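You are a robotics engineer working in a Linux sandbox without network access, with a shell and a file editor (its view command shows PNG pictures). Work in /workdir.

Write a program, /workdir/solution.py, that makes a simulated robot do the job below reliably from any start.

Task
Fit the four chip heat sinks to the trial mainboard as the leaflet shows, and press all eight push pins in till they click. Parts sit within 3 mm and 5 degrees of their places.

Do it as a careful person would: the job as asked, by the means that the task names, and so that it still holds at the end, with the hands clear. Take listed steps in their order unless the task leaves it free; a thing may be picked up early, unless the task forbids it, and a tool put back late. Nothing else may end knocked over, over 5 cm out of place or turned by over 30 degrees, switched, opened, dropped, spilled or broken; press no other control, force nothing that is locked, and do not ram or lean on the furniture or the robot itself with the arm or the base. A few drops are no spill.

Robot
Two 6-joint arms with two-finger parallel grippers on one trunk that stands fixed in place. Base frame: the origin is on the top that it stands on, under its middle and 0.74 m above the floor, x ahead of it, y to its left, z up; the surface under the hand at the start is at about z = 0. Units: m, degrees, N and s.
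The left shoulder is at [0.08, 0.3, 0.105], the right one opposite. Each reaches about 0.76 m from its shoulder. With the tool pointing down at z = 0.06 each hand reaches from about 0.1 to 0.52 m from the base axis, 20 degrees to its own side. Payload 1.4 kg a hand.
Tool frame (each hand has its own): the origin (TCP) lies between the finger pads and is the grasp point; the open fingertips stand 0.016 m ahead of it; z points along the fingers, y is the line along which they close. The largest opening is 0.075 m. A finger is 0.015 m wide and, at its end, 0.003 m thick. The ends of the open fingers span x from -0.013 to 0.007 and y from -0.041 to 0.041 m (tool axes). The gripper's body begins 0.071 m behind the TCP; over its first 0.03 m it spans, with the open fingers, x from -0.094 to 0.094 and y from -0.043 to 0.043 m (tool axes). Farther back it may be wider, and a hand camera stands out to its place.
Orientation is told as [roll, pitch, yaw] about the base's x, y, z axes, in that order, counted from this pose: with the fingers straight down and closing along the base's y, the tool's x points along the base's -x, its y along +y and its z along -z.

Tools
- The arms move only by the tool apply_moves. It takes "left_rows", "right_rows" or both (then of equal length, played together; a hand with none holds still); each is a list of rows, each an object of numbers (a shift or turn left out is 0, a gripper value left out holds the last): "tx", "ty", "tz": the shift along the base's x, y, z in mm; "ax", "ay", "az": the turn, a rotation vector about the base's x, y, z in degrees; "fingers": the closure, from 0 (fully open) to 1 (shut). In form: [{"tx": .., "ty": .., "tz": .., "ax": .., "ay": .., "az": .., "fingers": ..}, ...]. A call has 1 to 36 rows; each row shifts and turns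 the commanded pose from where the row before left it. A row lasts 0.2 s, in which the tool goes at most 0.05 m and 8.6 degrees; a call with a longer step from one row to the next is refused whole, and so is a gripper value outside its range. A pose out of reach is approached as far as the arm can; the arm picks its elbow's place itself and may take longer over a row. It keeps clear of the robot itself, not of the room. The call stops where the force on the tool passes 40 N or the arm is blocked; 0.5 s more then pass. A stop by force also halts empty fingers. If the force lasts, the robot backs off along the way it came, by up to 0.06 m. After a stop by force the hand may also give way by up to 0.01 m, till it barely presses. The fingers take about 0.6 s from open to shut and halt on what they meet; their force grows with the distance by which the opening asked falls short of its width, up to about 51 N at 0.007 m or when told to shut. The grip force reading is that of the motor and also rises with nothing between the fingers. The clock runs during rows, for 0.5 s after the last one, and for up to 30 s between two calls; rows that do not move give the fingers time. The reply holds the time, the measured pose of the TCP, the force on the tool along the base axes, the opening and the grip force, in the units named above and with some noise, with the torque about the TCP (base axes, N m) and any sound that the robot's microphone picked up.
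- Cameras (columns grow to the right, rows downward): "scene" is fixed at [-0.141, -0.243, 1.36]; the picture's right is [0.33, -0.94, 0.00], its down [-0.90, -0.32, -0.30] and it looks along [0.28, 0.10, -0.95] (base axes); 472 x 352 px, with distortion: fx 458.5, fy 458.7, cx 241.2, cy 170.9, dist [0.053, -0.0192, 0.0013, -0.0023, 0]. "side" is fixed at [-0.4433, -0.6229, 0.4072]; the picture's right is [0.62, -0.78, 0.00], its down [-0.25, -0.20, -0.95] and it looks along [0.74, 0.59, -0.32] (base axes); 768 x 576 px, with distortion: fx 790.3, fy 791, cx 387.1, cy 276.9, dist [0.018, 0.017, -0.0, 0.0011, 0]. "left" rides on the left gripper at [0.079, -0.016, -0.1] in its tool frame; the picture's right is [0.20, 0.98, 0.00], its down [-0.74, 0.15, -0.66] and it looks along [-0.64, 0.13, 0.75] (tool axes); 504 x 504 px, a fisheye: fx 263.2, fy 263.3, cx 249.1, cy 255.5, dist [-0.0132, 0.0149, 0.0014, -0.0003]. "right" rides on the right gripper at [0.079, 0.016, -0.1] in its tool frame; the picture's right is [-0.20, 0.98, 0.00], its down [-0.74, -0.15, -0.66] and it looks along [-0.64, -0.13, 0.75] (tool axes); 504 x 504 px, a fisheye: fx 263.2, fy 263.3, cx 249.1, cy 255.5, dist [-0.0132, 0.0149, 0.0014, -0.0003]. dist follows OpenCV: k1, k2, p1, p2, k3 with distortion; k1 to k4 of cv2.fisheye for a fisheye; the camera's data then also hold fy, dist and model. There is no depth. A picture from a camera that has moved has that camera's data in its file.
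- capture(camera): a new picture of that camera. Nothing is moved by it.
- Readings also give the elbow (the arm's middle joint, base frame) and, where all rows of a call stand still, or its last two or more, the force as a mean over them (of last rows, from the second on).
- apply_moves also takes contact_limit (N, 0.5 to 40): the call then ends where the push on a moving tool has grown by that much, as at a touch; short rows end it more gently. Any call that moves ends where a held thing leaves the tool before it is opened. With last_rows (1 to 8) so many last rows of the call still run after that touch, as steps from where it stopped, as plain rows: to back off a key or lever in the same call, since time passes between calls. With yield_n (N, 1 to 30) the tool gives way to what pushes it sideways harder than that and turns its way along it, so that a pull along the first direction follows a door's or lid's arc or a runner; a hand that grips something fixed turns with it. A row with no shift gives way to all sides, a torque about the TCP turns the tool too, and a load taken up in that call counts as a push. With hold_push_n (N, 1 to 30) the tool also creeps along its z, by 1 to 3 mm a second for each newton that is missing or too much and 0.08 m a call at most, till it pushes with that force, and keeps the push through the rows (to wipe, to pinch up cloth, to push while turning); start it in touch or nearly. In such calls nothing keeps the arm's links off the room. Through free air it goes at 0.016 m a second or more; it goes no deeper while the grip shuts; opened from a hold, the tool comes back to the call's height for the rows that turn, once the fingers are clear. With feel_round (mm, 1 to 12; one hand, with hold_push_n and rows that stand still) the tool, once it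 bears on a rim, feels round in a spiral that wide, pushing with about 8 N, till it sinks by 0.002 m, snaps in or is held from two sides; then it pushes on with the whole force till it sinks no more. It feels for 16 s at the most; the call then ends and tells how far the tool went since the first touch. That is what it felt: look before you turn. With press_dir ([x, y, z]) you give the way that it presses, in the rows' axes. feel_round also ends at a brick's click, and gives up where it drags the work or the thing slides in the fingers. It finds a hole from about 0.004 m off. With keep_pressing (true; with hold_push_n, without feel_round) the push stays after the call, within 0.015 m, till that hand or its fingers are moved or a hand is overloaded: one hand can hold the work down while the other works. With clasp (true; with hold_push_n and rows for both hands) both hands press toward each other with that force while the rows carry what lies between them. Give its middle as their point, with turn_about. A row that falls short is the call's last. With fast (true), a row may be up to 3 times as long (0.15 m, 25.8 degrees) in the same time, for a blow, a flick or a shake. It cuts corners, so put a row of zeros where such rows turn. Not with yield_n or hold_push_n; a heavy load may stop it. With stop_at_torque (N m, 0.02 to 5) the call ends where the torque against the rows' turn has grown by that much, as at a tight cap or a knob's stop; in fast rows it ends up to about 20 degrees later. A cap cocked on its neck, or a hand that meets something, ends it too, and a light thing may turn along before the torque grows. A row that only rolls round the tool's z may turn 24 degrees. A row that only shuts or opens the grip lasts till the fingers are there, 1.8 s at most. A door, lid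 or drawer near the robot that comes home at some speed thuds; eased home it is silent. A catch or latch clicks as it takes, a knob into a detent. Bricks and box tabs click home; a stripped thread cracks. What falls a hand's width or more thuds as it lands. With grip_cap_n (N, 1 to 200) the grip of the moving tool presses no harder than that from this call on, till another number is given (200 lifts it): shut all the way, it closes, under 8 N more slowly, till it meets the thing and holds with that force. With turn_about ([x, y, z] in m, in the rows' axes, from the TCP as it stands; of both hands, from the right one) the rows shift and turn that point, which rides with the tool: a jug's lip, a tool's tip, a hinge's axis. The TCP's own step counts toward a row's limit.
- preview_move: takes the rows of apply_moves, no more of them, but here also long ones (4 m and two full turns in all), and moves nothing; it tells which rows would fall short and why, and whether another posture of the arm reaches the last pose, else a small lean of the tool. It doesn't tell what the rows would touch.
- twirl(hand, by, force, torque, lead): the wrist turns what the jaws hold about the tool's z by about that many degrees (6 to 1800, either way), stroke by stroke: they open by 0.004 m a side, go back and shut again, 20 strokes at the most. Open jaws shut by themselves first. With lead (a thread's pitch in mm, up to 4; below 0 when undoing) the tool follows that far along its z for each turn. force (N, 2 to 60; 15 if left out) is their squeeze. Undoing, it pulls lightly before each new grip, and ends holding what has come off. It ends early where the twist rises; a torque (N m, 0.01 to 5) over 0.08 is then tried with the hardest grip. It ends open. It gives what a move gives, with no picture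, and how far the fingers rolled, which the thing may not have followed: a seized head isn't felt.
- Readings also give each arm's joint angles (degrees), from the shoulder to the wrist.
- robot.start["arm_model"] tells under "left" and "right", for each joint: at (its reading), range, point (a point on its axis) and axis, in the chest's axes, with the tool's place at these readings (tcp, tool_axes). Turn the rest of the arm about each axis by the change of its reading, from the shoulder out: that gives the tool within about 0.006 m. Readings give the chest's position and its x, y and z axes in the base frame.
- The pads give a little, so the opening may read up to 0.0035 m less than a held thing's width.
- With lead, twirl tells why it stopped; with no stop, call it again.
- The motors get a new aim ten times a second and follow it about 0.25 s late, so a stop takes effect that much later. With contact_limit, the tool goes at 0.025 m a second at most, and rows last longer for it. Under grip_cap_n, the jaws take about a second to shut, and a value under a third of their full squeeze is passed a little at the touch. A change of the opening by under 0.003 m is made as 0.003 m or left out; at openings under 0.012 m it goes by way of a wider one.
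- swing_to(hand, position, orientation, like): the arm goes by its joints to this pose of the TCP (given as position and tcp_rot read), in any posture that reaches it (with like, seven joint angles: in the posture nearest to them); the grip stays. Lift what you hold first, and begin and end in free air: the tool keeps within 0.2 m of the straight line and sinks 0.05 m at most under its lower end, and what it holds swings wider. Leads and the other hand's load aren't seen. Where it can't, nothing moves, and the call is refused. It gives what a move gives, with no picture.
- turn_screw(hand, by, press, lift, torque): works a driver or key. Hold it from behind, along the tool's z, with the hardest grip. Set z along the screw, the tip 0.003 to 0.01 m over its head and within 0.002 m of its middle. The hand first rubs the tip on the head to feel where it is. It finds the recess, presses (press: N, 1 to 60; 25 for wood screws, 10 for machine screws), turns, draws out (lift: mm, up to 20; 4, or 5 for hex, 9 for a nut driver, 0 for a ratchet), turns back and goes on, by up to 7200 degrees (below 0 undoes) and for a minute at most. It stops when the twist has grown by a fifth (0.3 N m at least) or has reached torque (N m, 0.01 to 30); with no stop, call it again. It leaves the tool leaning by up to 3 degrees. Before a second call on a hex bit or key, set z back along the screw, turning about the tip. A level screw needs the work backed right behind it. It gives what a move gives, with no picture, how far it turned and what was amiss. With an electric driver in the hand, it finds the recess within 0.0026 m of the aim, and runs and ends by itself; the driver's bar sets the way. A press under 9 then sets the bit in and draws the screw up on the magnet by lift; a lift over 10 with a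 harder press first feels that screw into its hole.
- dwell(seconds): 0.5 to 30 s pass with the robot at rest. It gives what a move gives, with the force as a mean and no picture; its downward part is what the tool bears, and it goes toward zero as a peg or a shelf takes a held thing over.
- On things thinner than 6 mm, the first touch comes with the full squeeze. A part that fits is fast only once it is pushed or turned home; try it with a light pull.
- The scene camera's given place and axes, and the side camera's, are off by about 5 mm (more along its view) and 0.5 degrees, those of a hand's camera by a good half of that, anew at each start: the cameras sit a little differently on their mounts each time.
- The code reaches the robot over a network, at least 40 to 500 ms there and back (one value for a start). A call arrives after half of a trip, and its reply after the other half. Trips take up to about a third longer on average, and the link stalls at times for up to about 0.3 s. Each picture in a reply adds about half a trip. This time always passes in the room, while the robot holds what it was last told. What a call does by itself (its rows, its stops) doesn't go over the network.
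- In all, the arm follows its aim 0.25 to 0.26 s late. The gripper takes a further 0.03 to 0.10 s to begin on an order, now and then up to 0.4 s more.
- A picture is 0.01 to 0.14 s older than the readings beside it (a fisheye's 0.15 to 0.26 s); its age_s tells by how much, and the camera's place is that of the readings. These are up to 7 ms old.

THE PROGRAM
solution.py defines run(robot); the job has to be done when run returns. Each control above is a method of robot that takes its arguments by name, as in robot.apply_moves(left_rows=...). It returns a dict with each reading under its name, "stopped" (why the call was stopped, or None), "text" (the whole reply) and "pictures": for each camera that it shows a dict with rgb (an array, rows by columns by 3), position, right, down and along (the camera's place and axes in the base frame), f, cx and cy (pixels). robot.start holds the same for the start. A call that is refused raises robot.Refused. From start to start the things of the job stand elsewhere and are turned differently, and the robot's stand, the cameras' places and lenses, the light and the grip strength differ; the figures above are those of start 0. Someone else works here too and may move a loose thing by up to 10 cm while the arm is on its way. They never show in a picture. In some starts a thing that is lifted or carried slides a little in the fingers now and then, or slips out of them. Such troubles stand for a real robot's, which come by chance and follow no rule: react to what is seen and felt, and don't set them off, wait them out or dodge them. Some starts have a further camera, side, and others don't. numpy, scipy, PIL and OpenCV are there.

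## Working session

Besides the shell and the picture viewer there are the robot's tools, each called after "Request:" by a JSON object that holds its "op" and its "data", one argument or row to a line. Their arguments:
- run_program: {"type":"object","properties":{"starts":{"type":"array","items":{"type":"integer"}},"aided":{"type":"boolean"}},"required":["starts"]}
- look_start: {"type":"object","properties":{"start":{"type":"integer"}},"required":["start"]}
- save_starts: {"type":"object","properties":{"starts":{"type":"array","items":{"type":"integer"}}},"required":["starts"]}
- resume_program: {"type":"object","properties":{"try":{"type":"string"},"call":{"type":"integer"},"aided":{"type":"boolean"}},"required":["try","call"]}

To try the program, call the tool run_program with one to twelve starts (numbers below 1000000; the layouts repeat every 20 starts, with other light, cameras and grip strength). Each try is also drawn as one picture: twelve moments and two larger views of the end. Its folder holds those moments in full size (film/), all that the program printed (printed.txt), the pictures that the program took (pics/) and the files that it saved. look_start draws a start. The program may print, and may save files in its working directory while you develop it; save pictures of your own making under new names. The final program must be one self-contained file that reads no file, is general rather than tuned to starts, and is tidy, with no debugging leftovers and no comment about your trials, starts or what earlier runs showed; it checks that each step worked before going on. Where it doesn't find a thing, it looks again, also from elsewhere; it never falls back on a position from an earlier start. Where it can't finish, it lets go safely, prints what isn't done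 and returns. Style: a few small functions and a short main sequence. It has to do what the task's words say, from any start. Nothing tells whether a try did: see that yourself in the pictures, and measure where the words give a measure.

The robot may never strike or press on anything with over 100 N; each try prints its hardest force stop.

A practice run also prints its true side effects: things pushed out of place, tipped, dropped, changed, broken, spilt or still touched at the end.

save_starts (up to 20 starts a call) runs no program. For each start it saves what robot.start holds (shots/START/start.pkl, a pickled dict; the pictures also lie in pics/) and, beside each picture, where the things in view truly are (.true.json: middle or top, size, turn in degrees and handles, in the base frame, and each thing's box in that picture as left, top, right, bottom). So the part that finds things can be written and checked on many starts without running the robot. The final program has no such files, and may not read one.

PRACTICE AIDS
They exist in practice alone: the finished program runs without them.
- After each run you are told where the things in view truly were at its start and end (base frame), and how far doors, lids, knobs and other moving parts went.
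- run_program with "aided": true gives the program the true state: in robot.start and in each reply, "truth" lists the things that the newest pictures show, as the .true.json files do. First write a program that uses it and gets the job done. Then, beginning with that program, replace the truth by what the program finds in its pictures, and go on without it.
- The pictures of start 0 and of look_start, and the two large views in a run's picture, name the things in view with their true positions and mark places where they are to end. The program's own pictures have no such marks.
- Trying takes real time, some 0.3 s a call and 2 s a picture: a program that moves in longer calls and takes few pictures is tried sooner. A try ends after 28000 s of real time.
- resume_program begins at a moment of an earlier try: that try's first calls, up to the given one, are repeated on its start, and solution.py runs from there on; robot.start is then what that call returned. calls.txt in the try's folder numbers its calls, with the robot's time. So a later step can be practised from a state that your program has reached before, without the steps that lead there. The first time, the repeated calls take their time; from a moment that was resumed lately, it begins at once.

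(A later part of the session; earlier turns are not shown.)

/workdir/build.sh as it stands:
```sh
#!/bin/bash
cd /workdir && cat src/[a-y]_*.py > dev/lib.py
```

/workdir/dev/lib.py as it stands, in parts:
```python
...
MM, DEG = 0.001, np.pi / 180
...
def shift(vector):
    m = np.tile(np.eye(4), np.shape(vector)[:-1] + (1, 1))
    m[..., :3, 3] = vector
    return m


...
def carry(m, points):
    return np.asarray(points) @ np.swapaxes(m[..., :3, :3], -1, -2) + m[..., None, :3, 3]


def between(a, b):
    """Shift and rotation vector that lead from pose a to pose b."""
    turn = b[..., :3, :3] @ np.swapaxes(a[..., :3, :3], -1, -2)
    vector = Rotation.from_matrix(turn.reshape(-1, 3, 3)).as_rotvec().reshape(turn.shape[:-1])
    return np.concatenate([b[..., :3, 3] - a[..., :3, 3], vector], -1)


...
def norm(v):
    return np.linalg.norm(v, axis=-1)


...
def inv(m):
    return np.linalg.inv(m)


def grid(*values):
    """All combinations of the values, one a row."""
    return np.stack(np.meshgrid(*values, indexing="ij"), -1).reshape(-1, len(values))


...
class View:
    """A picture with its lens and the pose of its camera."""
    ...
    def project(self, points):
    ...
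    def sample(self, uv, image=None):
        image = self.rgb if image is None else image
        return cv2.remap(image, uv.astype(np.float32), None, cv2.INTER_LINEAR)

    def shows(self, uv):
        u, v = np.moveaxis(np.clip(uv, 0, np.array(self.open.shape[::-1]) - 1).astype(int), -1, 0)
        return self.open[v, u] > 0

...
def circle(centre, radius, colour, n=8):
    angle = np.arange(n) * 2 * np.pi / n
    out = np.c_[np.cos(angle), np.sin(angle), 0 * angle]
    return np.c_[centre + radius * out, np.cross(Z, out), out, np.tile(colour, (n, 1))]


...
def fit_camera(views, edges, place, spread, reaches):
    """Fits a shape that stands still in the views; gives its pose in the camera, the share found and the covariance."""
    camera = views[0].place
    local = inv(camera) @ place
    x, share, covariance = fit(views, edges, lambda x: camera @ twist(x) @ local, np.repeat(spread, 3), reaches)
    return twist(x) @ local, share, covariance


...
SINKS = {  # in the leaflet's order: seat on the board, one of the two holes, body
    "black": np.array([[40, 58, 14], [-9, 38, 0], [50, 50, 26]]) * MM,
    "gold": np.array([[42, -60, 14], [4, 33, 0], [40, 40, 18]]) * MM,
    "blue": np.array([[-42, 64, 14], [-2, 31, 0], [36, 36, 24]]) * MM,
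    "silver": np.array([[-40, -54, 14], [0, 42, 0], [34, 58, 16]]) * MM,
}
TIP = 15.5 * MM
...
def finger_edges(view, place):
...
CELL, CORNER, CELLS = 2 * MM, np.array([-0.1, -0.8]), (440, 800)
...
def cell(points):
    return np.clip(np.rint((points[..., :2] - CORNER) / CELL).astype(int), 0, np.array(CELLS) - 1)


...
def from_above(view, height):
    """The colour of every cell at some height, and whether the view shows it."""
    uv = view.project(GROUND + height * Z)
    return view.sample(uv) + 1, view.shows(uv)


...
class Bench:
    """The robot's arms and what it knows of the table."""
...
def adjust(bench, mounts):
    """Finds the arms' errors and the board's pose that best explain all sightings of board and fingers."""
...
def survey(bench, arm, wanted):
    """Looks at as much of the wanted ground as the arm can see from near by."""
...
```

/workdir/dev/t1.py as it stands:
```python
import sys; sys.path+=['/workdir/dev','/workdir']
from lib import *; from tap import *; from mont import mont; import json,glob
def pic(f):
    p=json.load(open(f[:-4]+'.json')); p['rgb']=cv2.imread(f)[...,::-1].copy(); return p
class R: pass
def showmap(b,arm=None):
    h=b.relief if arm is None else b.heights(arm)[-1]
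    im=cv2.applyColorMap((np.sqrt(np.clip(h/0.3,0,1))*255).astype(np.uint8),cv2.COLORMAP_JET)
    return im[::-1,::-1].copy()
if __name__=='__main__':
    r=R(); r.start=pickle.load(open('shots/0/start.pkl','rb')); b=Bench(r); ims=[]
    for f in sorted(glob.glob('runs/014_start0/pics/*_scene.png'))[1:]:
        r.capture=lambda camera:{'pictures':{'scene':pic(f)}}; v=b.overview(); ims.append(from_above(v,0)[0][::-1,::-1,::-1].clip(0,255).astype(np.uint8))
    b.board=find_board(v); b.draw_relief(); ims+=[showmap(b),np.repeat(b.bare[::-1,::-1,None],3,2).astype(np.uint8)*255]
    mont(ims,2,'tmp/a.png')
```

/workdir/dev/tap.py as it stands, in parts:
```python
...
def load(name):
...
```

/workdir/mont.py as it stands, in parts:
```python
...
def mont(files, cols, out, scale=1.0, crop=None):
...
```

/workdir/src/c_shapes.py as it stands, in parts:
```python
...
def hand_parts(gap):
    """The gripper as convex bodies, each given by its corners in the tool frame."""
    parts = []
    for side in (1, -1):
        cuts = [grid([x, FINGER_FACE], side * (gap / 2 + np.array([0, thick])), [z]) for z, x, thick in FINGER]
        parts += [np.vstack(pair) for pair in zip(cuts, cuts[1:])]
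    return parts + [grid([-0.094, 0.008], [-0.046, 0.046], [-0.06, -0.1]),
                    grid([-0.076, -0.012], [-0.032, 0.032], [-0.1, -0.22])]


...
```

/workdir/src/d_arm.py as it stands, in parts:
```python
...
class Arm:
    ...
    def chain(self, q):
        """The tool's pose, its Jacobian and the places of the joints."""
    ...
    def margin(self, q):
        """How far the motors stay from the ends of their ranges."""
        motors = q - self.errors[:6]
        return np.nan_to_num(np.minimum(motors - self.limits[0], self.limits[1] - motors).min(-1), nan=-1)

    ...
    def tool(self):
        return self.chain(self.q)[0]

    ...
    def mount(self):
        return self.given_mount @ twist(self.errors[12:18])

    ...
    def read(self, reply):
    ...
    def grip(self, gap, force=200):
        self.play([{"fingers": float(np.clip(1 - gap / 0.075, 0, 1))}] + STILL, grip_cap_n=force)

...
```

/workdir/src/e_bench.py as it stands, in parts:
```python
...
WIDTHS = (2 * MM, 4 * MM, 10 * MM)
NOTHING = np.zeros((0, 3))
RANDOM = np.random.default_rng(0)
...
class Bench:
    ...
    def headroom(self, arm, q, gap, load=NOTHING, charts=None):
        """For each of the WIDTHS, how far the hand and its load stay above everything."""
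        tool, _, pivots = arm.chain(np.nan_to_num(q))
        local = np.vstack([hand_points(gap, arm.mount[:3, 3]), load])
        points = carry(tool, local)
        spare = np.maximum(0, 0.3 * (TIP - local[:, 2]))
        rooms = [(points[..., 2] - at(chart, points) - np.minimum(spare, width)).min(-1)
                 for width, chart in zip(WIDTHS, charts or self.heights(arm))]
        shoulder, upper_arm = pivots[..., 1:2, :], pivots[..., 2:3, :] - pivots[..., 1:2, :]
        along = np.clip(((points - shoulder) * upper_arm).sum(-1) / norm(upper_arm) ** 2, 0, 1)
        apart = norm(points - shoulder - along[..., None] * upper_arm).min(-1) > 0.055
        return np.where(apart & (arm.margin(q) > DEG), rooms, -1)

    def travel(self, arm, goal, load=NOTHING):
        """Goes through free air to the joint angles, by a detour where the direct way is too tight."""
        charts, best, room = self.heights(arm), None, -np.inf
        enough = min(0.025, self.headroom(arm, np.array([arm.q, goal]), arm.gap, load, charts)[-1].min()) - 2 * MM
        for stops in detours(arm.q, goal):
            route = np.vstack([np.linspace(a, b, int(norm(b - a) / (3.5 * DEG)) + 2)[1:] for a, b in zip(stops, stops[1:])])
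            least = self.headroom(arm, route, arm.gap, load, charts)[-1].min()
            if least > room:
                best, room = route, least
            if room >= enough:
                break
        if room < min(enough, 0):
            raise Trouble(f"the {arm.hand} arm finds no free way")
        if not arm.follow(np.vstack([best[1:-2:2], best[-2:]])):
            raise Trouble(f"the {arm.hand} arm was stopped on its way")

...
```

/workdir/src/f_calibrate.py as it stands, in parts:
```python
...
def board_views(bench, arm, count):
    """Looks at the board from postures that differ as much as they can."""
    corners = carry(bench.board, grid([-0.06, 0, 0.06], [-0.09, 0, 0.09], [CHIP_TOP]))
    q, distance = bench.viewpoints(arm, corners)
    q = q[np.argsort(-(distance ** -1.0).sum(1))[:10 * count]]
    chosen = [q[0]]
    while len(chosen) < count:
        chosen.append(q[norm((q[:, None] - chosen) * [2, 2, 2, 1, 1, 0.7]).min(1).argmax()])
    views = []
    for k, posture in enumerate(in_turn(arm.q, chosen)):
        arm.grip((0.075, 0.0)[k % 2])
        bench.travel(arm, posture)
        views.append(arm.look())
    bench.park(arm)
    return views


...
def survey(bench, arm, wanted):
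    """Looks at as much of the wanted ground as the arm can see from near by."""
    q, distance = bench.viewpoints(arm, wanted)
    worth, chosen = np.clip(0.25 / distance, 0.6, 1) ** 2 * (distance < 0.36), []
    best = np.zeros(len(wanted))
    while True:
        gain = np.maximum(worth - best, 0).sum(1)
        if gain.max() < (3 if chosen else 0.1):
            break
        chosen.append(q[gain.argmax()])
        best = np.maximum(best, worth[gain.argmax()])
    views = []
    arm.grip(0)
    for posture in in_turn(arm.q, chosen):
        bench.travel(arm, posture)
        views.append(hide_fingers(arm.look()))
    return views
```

```bash
cd /workdir && ls . runs/017_start3 runs/017_start3/film; cat mont.py; for s in 3 7 17; do tail -n 2 runs/017_start$s/tap.txt | cut -c1-700; done
```

```text
.:
build.sh
dev
mont.py
pics
runs
shots
solution.py
src
start0
tmp

runs/017_start3:
calls.txt
film
film.png
pics
printed.txt
solution.py
tap.txt

runs/017_start3/film:
00_0s.png
01_10s.png
02_23s.png
03_34s.png
04_51s.png
05_73s.png
06_92s.png
07_110s.png
08_128s.png
09_150s.png
10_195s.png
11_205s.png
import cv2, numpy as np, sys, glob
def mont(files, cols, out, scale=1.0, crop=None):
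    ims=[]
    for f in files:
        im=cv2.imread(f) if isinstance(f,str) else f
        if im is None: continue
        if crop: im=im[crop[1]:crop[3],crop[0]:crop[2]]
        if scale!=1: im=cv2.resize(im,None,fx=scale,fy=scale,interpolation=cv2.INTER_CUBIC)
        if isinstance(f,str):
            im=im.copy(); cv2.putText(im,'/'.join(f.split('/')[-3:])[-30:],(3,12),0,0.4,(0,0,255),1)
        ims.append(im)
    h=max(i.shape[0] for i in ims); w=max(i.shape[1] for i in ims)
    rows=(len(ims)+cols-1)//cols
    M=np.zeros((rows*h,cols*w,3),np.uint8)
    for k,i in enumerate(ims):
        M[k//cols*h:k//cols*h+i.shape[0],k%cols*w:k%cols*w+i.shape[1]]=i
    cv2.imwrite(out,M)
88 capture {'camera': 'left'} None None None None None 
89 apply_moves {'left_rows': 24} stopped in row 17 (left hand): the arm was blocked (forearm on something outside); the commanded pose is now the measured one [0.4488, 0.1807, 0.2034] [0.7, -2.4, 2.3] 0.0 42.9 ['the left forearm leant on something, up to 76 N', 'hardest press of base, trunk or arm so far: 76 N', 'stops so far: 1', 'stopped in row 17 (left hand): the arm was blocked (forearm on something outside); the commanded pose is now the measured one']
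87 capture {'camera': 'left'} None None None None None 
88 apply_moves {'left_rows': 24} stopped in row 19 (left hand): the arm was blocked (forearm on something outside); the commanded pose is now the measured one [0.4858, 0.387, 0.2052] [3.7, -1.9, 4.0] 0.0 37.0 ['the left forearm leant on something, up to 45 N', 'hardest press of base, trunk or arm so far: 45 N', 'stops so far: 1', 'stopped in row 19 (left hand): the arm was blocked (forearm on something outside); the commanded pose is now the measured one']
107 capture {'camera': 'right'} None None None None None 
108 apply_moves {'right_rows': 23} stopped in row 17 (right hand): the arm was blocked (forearm on something outside); the commanded pose is now the measured one [0.4878, -0.1854, 0.2026] [2.6, 3.0, 2.4] 0.0 41.3 ['the right forearm leant on something, up to 51 N', 'hardest press of base, trunk or arm so far: 45 N', 'stops so far: 1', 'stopped in row 17 (right hand): the arm was blocked (forearm on something outside); the commanded pose is now the measured one']
```

View /workdir/runs/017_start3/film.png

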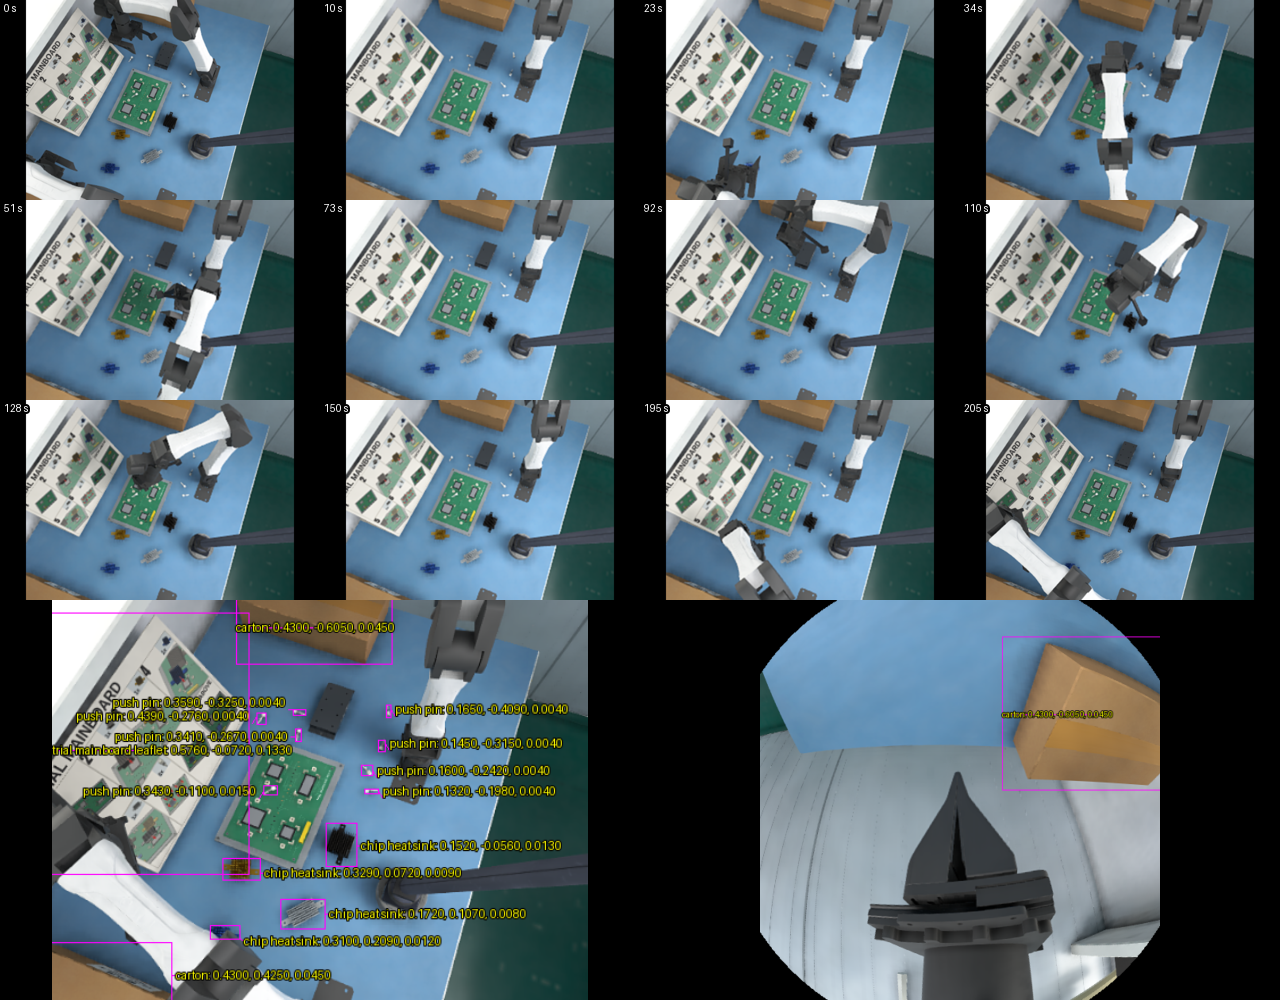

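```bash
cd /workdir && ls shots/*/pics/*side.png | tr '\n' ' '; python -c "
from mont import mont
import glob
fs=[f for s in (3,7,17,0,8,10) for f in glob.glob(f'shots/{s}/pics/*side.png')]
print(fs); mont(fs,2,'tmp/a.png',0.8)"
python - <<'E'
import json,glob
for s in range(20):
    th={}
    for f in glob.glob(f'/workdir/shots/{s}/pics/*.true.json'):
        d=json.load(open(f)); d=d['things'] if isinstance(d,dict) else d
        for t in d:
            if 'pin' not in t['name'][:8] and 'sink' not in t['name']:
                th[(t['name'],tuple(t.get('middle',t.get('top'))))]=t.get('size')
    print(s,[(k[0][:14],[round(a,2) for a in k[1]]) for k in th if 'main' not in k[0] or 'leaf' in k[0]])
E
```

```text
shots/0/pics/000_side.png shots/1/pics/000_side.png shots/10/pics/000_side.png shots/11/pics/000_side.png shots/12/pics/000_side.png shots/13/pics/000_side.png shots/14/pics/000_side.png shots/15/pics/000_side.png shots/16/pics/000_side.png shots/17/pics/000_side.png shots/18/pics/000_side.png shots/19/pics/000_side.png shots/2/pics/000_side.png shots/3/pics/000_side.png shots/4/pics/000_side.png shots/5/pics/000_side.png shots/6/pics/000_side.png shots/7/pics/000_side.png shots/8/pics/000_side.png shots/9/pics/000_side.png ['shots/3/pics/000_side.png', 'shots/7/pics/000_side.png', 'shots/17/pics/000_side.png', 'shots/0/pics/000_side.png', 'shots/8/pics/000_side.png', 'shots/10/pics/000_side.png']Traceback (most recent call last):
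  File "<stdin>", line 8, in <module>
TypeError: 'NoneType' object is not iterable
```

View /workdir/tmp/a.png

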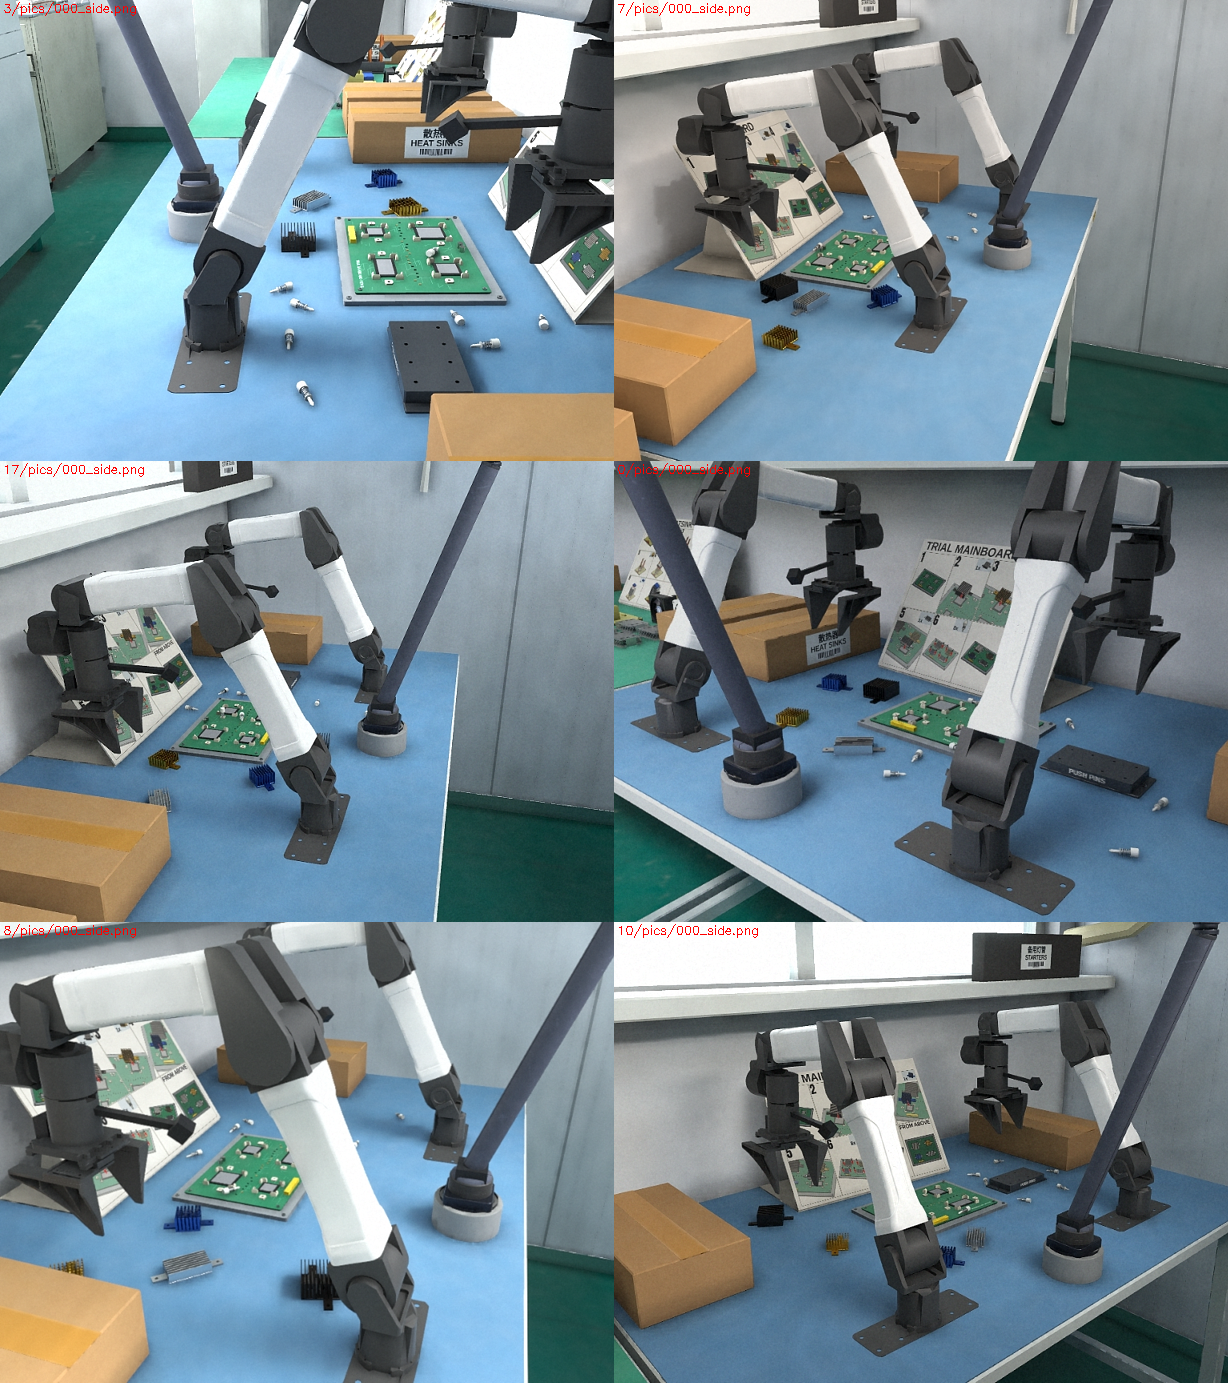

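```bash
cd /workdir && tail -n 2 runs/017_start3/calls.txt | cut -c1-600; python - <<'E'
import json,glob
d=json.load(open('/workdir/shots/10/pics/000_side.true.json')); d=d['things'] if isinstance(d,dict) else d
print(d[0])
for s in range(20):
    th={}
    for f in glob.glob(f'/workdir/shots/{s}/pics/*.true.json'):
        d=json.load(open(f)); d=d['things'] if isinstance(d,dict) else d
        for t in d:
            if 'push pin' != t['name'] and 'sink' not in t['name']:
                k=[v for k,v in t.items() if 'middle' in k or 'top' in k][0]
                th[(t['name'],tuple(k))]=t.get('size')
    print(s,[(k[0][-7:],[round(a,2) for a in k[1]]) for k in th if k[1][2]>0.1 or 'carton' in k[0]])
E
```

```text
88 201.3 s capture
89 205.3 s apply_moves
{'name': 'chip heat sink', 'centre': [0.529, 0.284, 0.013], 'size': [0.088, 0.05, 0.026], 'yaw': 57.0, 'tilt': 0, 'foot_top_z': [0.0, 0.026], 'box': [168, 353, 224, 381]}Traceback (most recent call last):
  File "<stdin>", line 12, in <module>
IndexError: tuple index out of range
```

```bash
cd /workdir && python - <<'E'
import json,glob
for s in range(20):
    th={}
    for f in glob.glob(f'/workdir/shots/{s}/pics/*.true.json'):
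        d=json.load(open(f)); d=d['things'] if isinstance(d,dict) else d
        for t in d:
            if 'push pin' != t['name'] and 'sink' not in t['name']:
                th[(t['name'],tuple(t['centre']))]=(t.get('foot_top_z'),t['size'],t['yaw'])
    print(s,[(k[0][-7:],[round(a,2) for a in k[1]]) for k in th if k[1][2]>0.1 or 'board' in k[0]], sorted({k[1][0] for k in th if k[0]=='carton' and k[1][2]<0.1}), [th[k] for k in th if k[1][2]>0.3][:1])
E
```

```text
0 [('leaflet', [0.61, 0.07, 0.13])] [0.48] []
1 [('leaflet', [0.6, 0.08, 0.13])] [0.48] []
2 [('leaflet', [0.63, -0.05, 0.13])] [0.48] []
3 [('leaflet', [0.58, -0.07, 0.13])] [0.43] []
4 [('leaflet', [0.56, 0.06, 0.13]), ('carton', [0.56, -0.45, 0.51])] [0.43] [([0.45, 0.57], [0.42, 0.044, 0.12], -90.0)]
5 [('leaflet', [0.62, 0.19, 0.13])] [0.48] []
6 [('leaflet', [0.59, 0.36, 0.13]), ('carton', [0.61, -0.35, 0.51])] [0.48] [([0.45, 0.57], [0.42, 0.044, 0.12], -90.0)]
7 [('leaflet', [0.55, 0.06, 0.13])] [0.43] []
8 [('leaflet', [0.63, -0.04, 0.13])] [0.48] []
9 [('leaflet', [0.62, -0.06, 0.13])] [0.48] []
10 [('leaflet', [0.61, 0.0, 0.13])] [0.48] []
11 [('leaflet', [0.63, 0.06, 0.13])] [0.48] []
12 [('leaflet', [0.62, -0.24, 0.13])] [0.48] []
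13 [('leaflet', [0.61, -0.04, 0.13])] [0.48] []
14 [('leaflet', [0.6, -0.04, 0.13])] [0.48] []
15 [('leaflet', [0.62, -0.04, 0.13])] [0.48] []
16 [('leaflet', [0.62, 0.18, 0.13])] [0.48] []
17 [('leaflet', [0.58, 0.0, 0.13])] [0.43] []
18 [('leaflet', [0.62, 0.06, 0.13])] [0.48] []
19 [('leaflet', [0.62, -0.04, 0.13])] [0.48] []
```

```bash
cd /workdir && cat > tmp/s.py <<'E'
import sys; sys.path+=['/workdir/dev','/workdir']
from t1 import *
ims=[]
for s in (3,7,17,4,0,10):
    v=View(pic(f'shots/{s}/pics/000_scene.png'))
    im=from_above(v,0.45)[0][::-1,::-1,::-1].clip(0,255).astype(np.uint8).copy()
    for x in (0.4,0.45,0.5,0.55):
        r=CELLS[0]-1-cell(np.array([x,0]))[0]; cv2.line(im,(100,r),(700,r),(0,0,255),1); cv2.putText(im,str(x),(100,r-2),0,0.4,(0,0,255))
    ims.append(im[30:260,100:700])
for s in (7,17):
    v=View(pic(f'shots/{s}/pics/000_side.png')); im=v.lens['rgb'][...,::-1].copy()
    for (x,z),c in {(0.45,0.45):(0,0,255),(0.45,0.42):(0,255,0),(0.45,0.39):(255,0,0),(0.5,0.42):(0,255,255)}.items():
        uv=v.project(grid([x],np.linspace(-0.7,0.5,30),[z])); cv2.polylines(im,[uv.astype(np.int32)],False,c,1)
    ims.append(im[:230,:600])
mont(ims,2,'tmp/a.png')
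r=R(); r.start=pickle.load(open('shots/0/start.pkl','rb')); b=Bench(r); a=b.arms[0]; print(a.chain(a.q)[2], a.tool[:3,3])
E
python tmp/s.py
```

```text
[[0.06 0.3  0.06]
 [0.08 0.3  0.1 ]
 [0.19 0.3  0.34]
 [0.44 0.3  0.35]
 [0.48 0.3  0.28]
 [0.44 0.3  0.24]] [0.39 0.3  0.11]
```

View /workdir/tmp/a.png

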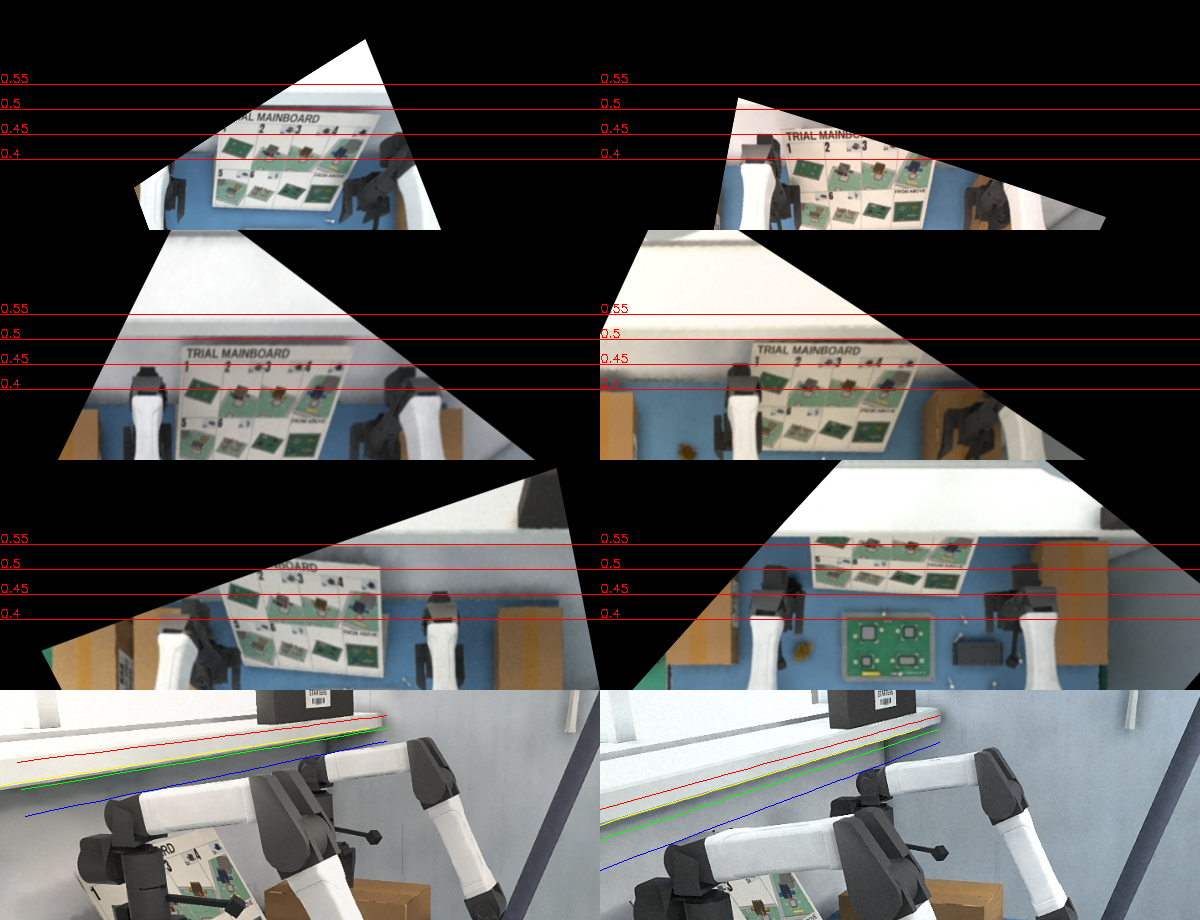

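```bash
cd /workdir && python - <<'E'
import re
s=open('src/e_bench.py').read() if __import__('os').path.exists('src/e_bench.py') else None
print(__import__('os').listdir('src'))
E
cat > tmp/s.py <<'E'
import sys; sys.path+=['/workdir/dev','/workdir']
from t1 import *
ims=[]
for s in (0,8,12):
    d=load(f'runs/017_start{s}/survey.pkl'); b=d['bench']
    for a in b.arms:
        own=[v for v in d['cal'] if v.arm is a]
        print(s,a.hand,'mount err',a.errors[12:15]*1000,a.errors[15:18]/DEG,[v.gap for v in own[:2]])
        for v in own: v.place=a.given_mount; v.open[:]=1
        seen,share,cov=fit_camera(own,finger_edges,np.eye(4),(2.5*MM,0.3*DEG),(14,8,4,2,2))
        e=between(np.eye(4),inv(a.given_mount)@inv(seen)); print('   finger only',e[:3]*1000,e[3:]/DEG,share,np.sqrt(np.diag(cov))[:3]*1000)
        if a.hand=='left':
          for v in own[:2]:
            v.place=a.mount
            im=cv2.resize(np.clip(v.lens['rgb'][...,::-1]*1.8,0,255).astype(np.uint8),None,fx=3,fy=3,interpolation=cv2.INTER_CUBIC)
            for m,c in ((a.mount,(0,0,255)),(inv(seen),(0,255,0))):
                v.place=m
                for p in v.project(finger_edges(v,None)[:,:3]): cv2.circle(im,tuple(((p+0.5)*3-0.5).round().astype(int).tolist()),2,c,-1)
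            ims.append(im[560:1160,300:1300] if v.gap>0.03 else im[560:1160,600:1000])
mont([np.hstack(ims[k:k+2]) for k in (0,2)],1,'tmp/a.png')
E
python tmp/s.py
```

```text
['c_shapes.py', 'a_geometry.py', 'f_calibrate.py', 'd_arm.py', 'b_pictures.py', 'e_bench.py']
0 left mount err [-0.1   0.31 -4.2 ] [-0.27  0.54  0.14] [0.075, 0.0]
   finger only [ 0.32  0.56 -0.51] [0.46 0.31 0.24] 0.6981481481481482 [0.13 0.14 0.15]
0 right mount err [ 3.21 -0.01  2.17] [ 0.12  0.13 -0.09] [0.075, 0.0]
   finger only [2.62 0.13 5.36] [ 0.74  0.39 -0.18] 0.6092592592592593 [0.12 0.13 0.14]
8 left mount err [ 0.59 -2.01  8.31] [-0.05  0.34 -0.27] [0.075, 0.0]
   finger only [ 0.89 -1.62 11.8 ] [ 0.76  0.11 -0.22] 0.6833333333333333 [0.12 0.13 0.12]
8 right mount err [-1.04 -0.26  2.53] [-0.01  0.03  0.3 ] [0.075, 0.0]
   finger only [-1.46 -0.12  5.79] [0.66 0.22 0.33] 0.6444444444444445 [0.12 0.13 0.14]
12 left mount err [-2.76  0.06  2.6 ] [-0.24 -0.14 -0.16] [0.0751, 0.0]
   finger only [-2.48  0.85  5.76] [ 0.61 -0.37 -0.08] 0.7240740740740741 [0.12 0.13 0.13]
12 right mount err [ 1.71 -3.24  0.54] [-0.03  0.03  0.49] [0.0751, 0.0]
   finger only [ 1.37 -3.23  3.23] [0.47 0.2  0.51] 0.65 [0.13 0.15 0.14]
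```

View /workdir/tmp/a.png

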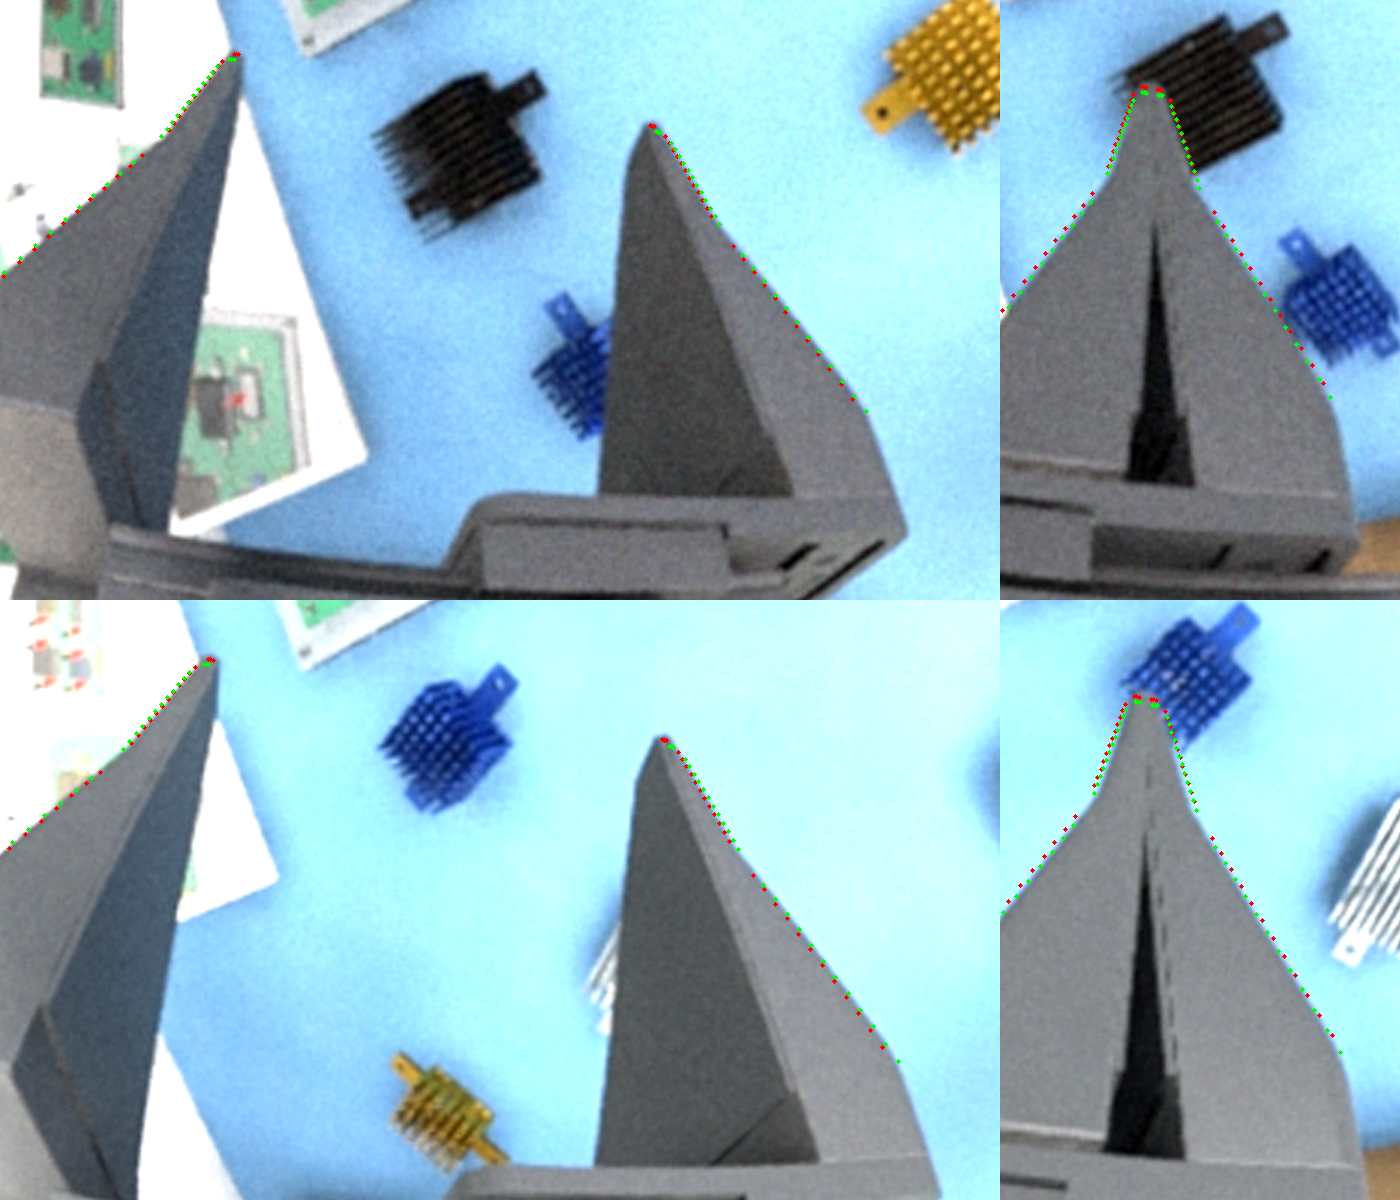

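```bash
cd /workdir && cat > tmp/s.py <<'E'
import sys; sys.path+=['/workdir/dev','/workdir']
from t1 import *
res={}
for s in (0,6,8,10,12):
    d=load(f'runs/017_start{s}/survey.pkl'); b=d['bench']
    r=adjust(b,[]); r=adjust(b,[]); print(s,'rms board only',r.std())
    for a in b.arms:
        own=[v for v in d['cal'] if v.arm is a]
        for off in (0,-0.8,-1.2,-1.6,-2.0,-2.4,None):
            for v in own:
                v.place=a.given_mount; v.open[:]=1
                if v.gap<0.01 and off is not None: v.gap=off*MM
            use=own if off is not None else [v for v in own if v.gap>0.01]
            seen,share,cov=fit_camera(use,finger_edges,np.eye(4),(2.5*MM,0.3*DEG),(14,8,4,2,2))
            # where the fingertip is, by fingers, in the board-only tool frame
            T=a.mount@seen; e=between(shift(TIP*Z),T@shift(TIP*Z))
            res.setdefault(off,[]).append(np.r_[e[:3]*1000*[1,a.side,1],e[3:]/DEG*[a.side,1,a.side],share])
for k,v in res.items(): print(k,np.mean(v,0),np.std(v,0))
E
python tmp/s.py
```

```text
0 rms board only 0.7098433347427088
6 rms board only 0.584961940161305
8 rms board only 0.5377701352492114
10 rms board only 0.5221330568470668
12 rms board only 0.8082170042985831
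0 [ 0.85  0.01 -4.79 -0.36 -0.64  0.12  0.65] [0.15 0.19 0.55 0.06 0.19 0.21 0.04]
-0.8 [ 0.51  0.01 -2.93 -0.22 -0.36  0.06  0.73] [0.16 0.18 0.57 0.05 0.13 0.17 0.02]
-1.2 [ 0.32 -0.02 -2.02 -0.15 -0.23  0.01  0.8 ] [0.16 0.17 0.59 0.05 0.08 0.16 0.03]
-1.6 [ 0.11 -0.06 -1.28 -0.08 -0.21 -0.04  0.92] [0.16 0.17 0.58 0.05 0.05 0.17 0.03]
-2.0 [-0.11 -0.08 -0.64 -0.03 -0.25 -0.08  0.94] [0.16 0.16 0.6  0.04 0.04 0.17 0.03]
-2.4 [-0.32 -0.06 -0.02 -0.02 -0.3  -0.11  0.94] [0.16 0.15 0.62 0.04 0.03 0.18 0.02]
None [-0.21 -0.01 -0.42 -0.04 -0.32 -0.04  0.95] [0.18 0.16 0.57 0.06 0.05 0.17 0.03]
```

```bash
cd /workdir && python - <<'E'
s=open('src/e_bench.py').read()
old=s[s.index("        shoulder, upper_arm ="):s.index("    def travel")]
new='''        shoulder, upper_arm = pivots[..., 1:2, :], pivots[..., 2:3, :] - pivots[..., 1:2, :]
        along = np.clip(((points - shoulder) * upper_arm).sum(-1) / norm(upper_arm) ** 2, 0, 1)
        apart = norm(points - shoulder - along[..., None] * upper_arm).min(-1) > 0.055
        off_shelf = (SHELF - pivots[..., 3:5, ::2]).max(-1).min(-1) > 0.05
        return np.where(apart & off_shelf & (arm.margin(q) > DEG), rooms, -1)

'''
s=s.replace(old,new)
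s=s.replace("NOTHING =","SHELF = np.array([0.5, 0.41])  # x and z of its lower front edge, at their least\nNOTHING =")
open('src/e_bench.py','w').write(s)
s=open('src/c_shapes.py').read()
s=s.replace("grid([-0.076, -0.012], [-0.032, 0.032], [-0.1, -0.22])]","grid([-0.076, -0.012], [-0.032, 0.032], [-0.1, -0.22])]")
open('src/c_shapes.py','w').write(s)
s=open('src/e_bench.py').read()
s=s.replace('''        points = carry(tool, local)
        spare = np.maximum(0, 0.3 * (TIP - local[:, 2]))
''','''        wrist = pivots[..., 4:5, :] + grid(*[[-0.03, 0.03]] * 3)
        points = np.concatenate([carry(tool, local), wrist], -2)
        spare = np.r_[np.maximum(0, 0.3 * (TIP - local[:, 2])), np.ones(8)]
''')
open('src/e_bench.py','w').write(s)
s=open('src/f_calibrate.py').read()
s=s.replace("arm.grip((0.075, 0.0)[k % 2])","arm.grip((0.075, 0.015)[k % 2])").replace("    arm.grip(0)\n","    arm.grip(0.015)\n").replace("                pass\n","")
open('src/f_calibrate.py','w').write(s)
E
./build.sh; cat > tmp/s.py <<'E'
import sys; sys.path+=['/workdir/dev','/workdir']
from t1 import *
ims=[]
for s in (0,6,8,10,12):
    d=load(f'runs/017_start{s}/survey.pkl'); b=d['bench']; views=d['cal']+d['sv']
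    th=d['truth'][-1][1] if d['truth'] else []
    allp={}
    for n,t in d['truth']:
        for x in t:
            if x['name']=='push pin': allp[tuple(x['centre'])]=x
    print(s,len(d['truth']),len(allp),[p[2] for p in allp])
    for c,x in allp.items():
        if c[2]<0.0045 and len(ims)>8: continue
        c=np.array(c); vs=[v for v in views if v.shows(v.project(c[None]))[0]]; vs.sort(key=lambda v:norm(v.place[:3,3]-c))
        for v in vs[:2]:
            g=grid(np.arange(30,-30,-0.3)*MM,np.arange(30,-30,-0.3)*MM,[0]).reshape(200,200,3)+c
            im=v.sample(v.project(g),v.lens['rgb'])[...,::-1].copy(); cv2.putText(im,f'{s} z{c[2]*1000:.0f} d{norm(v.place[:3,3]-c):.2f}',(2,12),0,0.45,(0,0,255)); ims.append(im)
mont(ims[:42],7,'tmp/a.png')
E
python tmp/s.py
```

```text
0 117 8 [0.004, 0.011, 0.004, 0.004, 0.011, 0.004, 0.004, 0.004]
6 121 8 [0.004, 0.004, 0.004, 0.004, 0.004, 0.005, 0.004, 0.004]
8 116 8 [0.015, 0.004, 0.004, 0.004, 0.004, 0.004, 0.004, 0.004]
10 114 8 [0.004, 0.004, 0.008, 0.004, 0.004, 0.015, 0.004, 0.004]
12 119 8 [0.004, 0.004, 0.007, 0.004, 0.004, 0.004, 0.004, 0.004]
```

View /workdir/tmp/a.png

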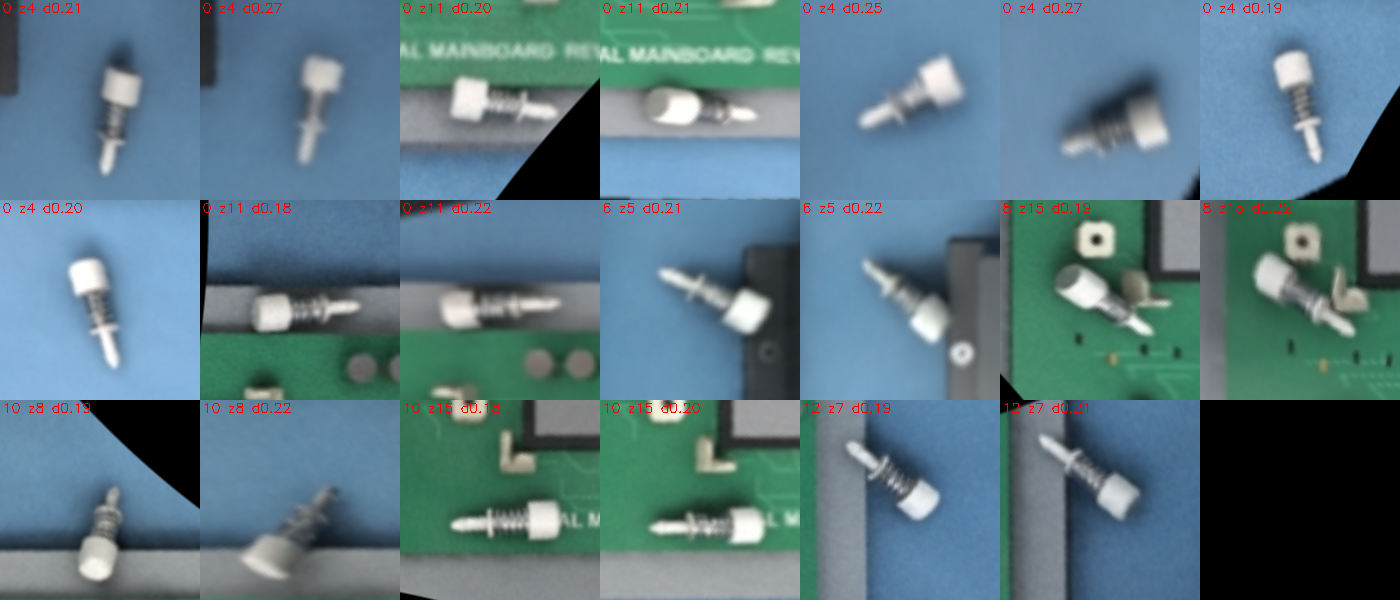

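```bash
cd /workdir && cat > tmp/s.py <<'E'
import sys; sys.path+=['/workdir/dev','/workdir']
from t1 import *
d=load('runs/017_start12/survey.pkl'); b=d['bench']; views=d['cal']
ims=[]
for z in (14,22):
    g=carry(b.board,grid(np.arange(105,-105,-0.25)*MM,np.arange(140,-140,-0.25)*MM,[z*MM])).reshape(840,1120,3)
    st=[]
    for v in views:
        uv=v.project(g); im=v.sample(uv,v.lens['rgb']).astype(np.float32); ok=v.shows(uv)&(norm(g-v.place[:3,3])<0.3); im[~ok]=np.nan; st.append(im[...,::-1].astype(np.float16))
    im=np.nan_to_num(np.nanmedian(np.array(st),0)).astype(np.uint8).copy()
    for seat,hole,body in SINKS.values():
        c=seat[:2]*1000+grid([-.5,.5],[-.5,.5])*body[:2]*1000
        for p in c: cv2.circle(im,(int((140-p[1])*4),int((105-p[0])*4)),2,(0,0,255),-1)
    ims.append(im[:840])
mont(ims,1,'tmp/a.png')
E
python tmp/s.py 2>&1 | grep -v -i warn
```

```text
(no output)
```

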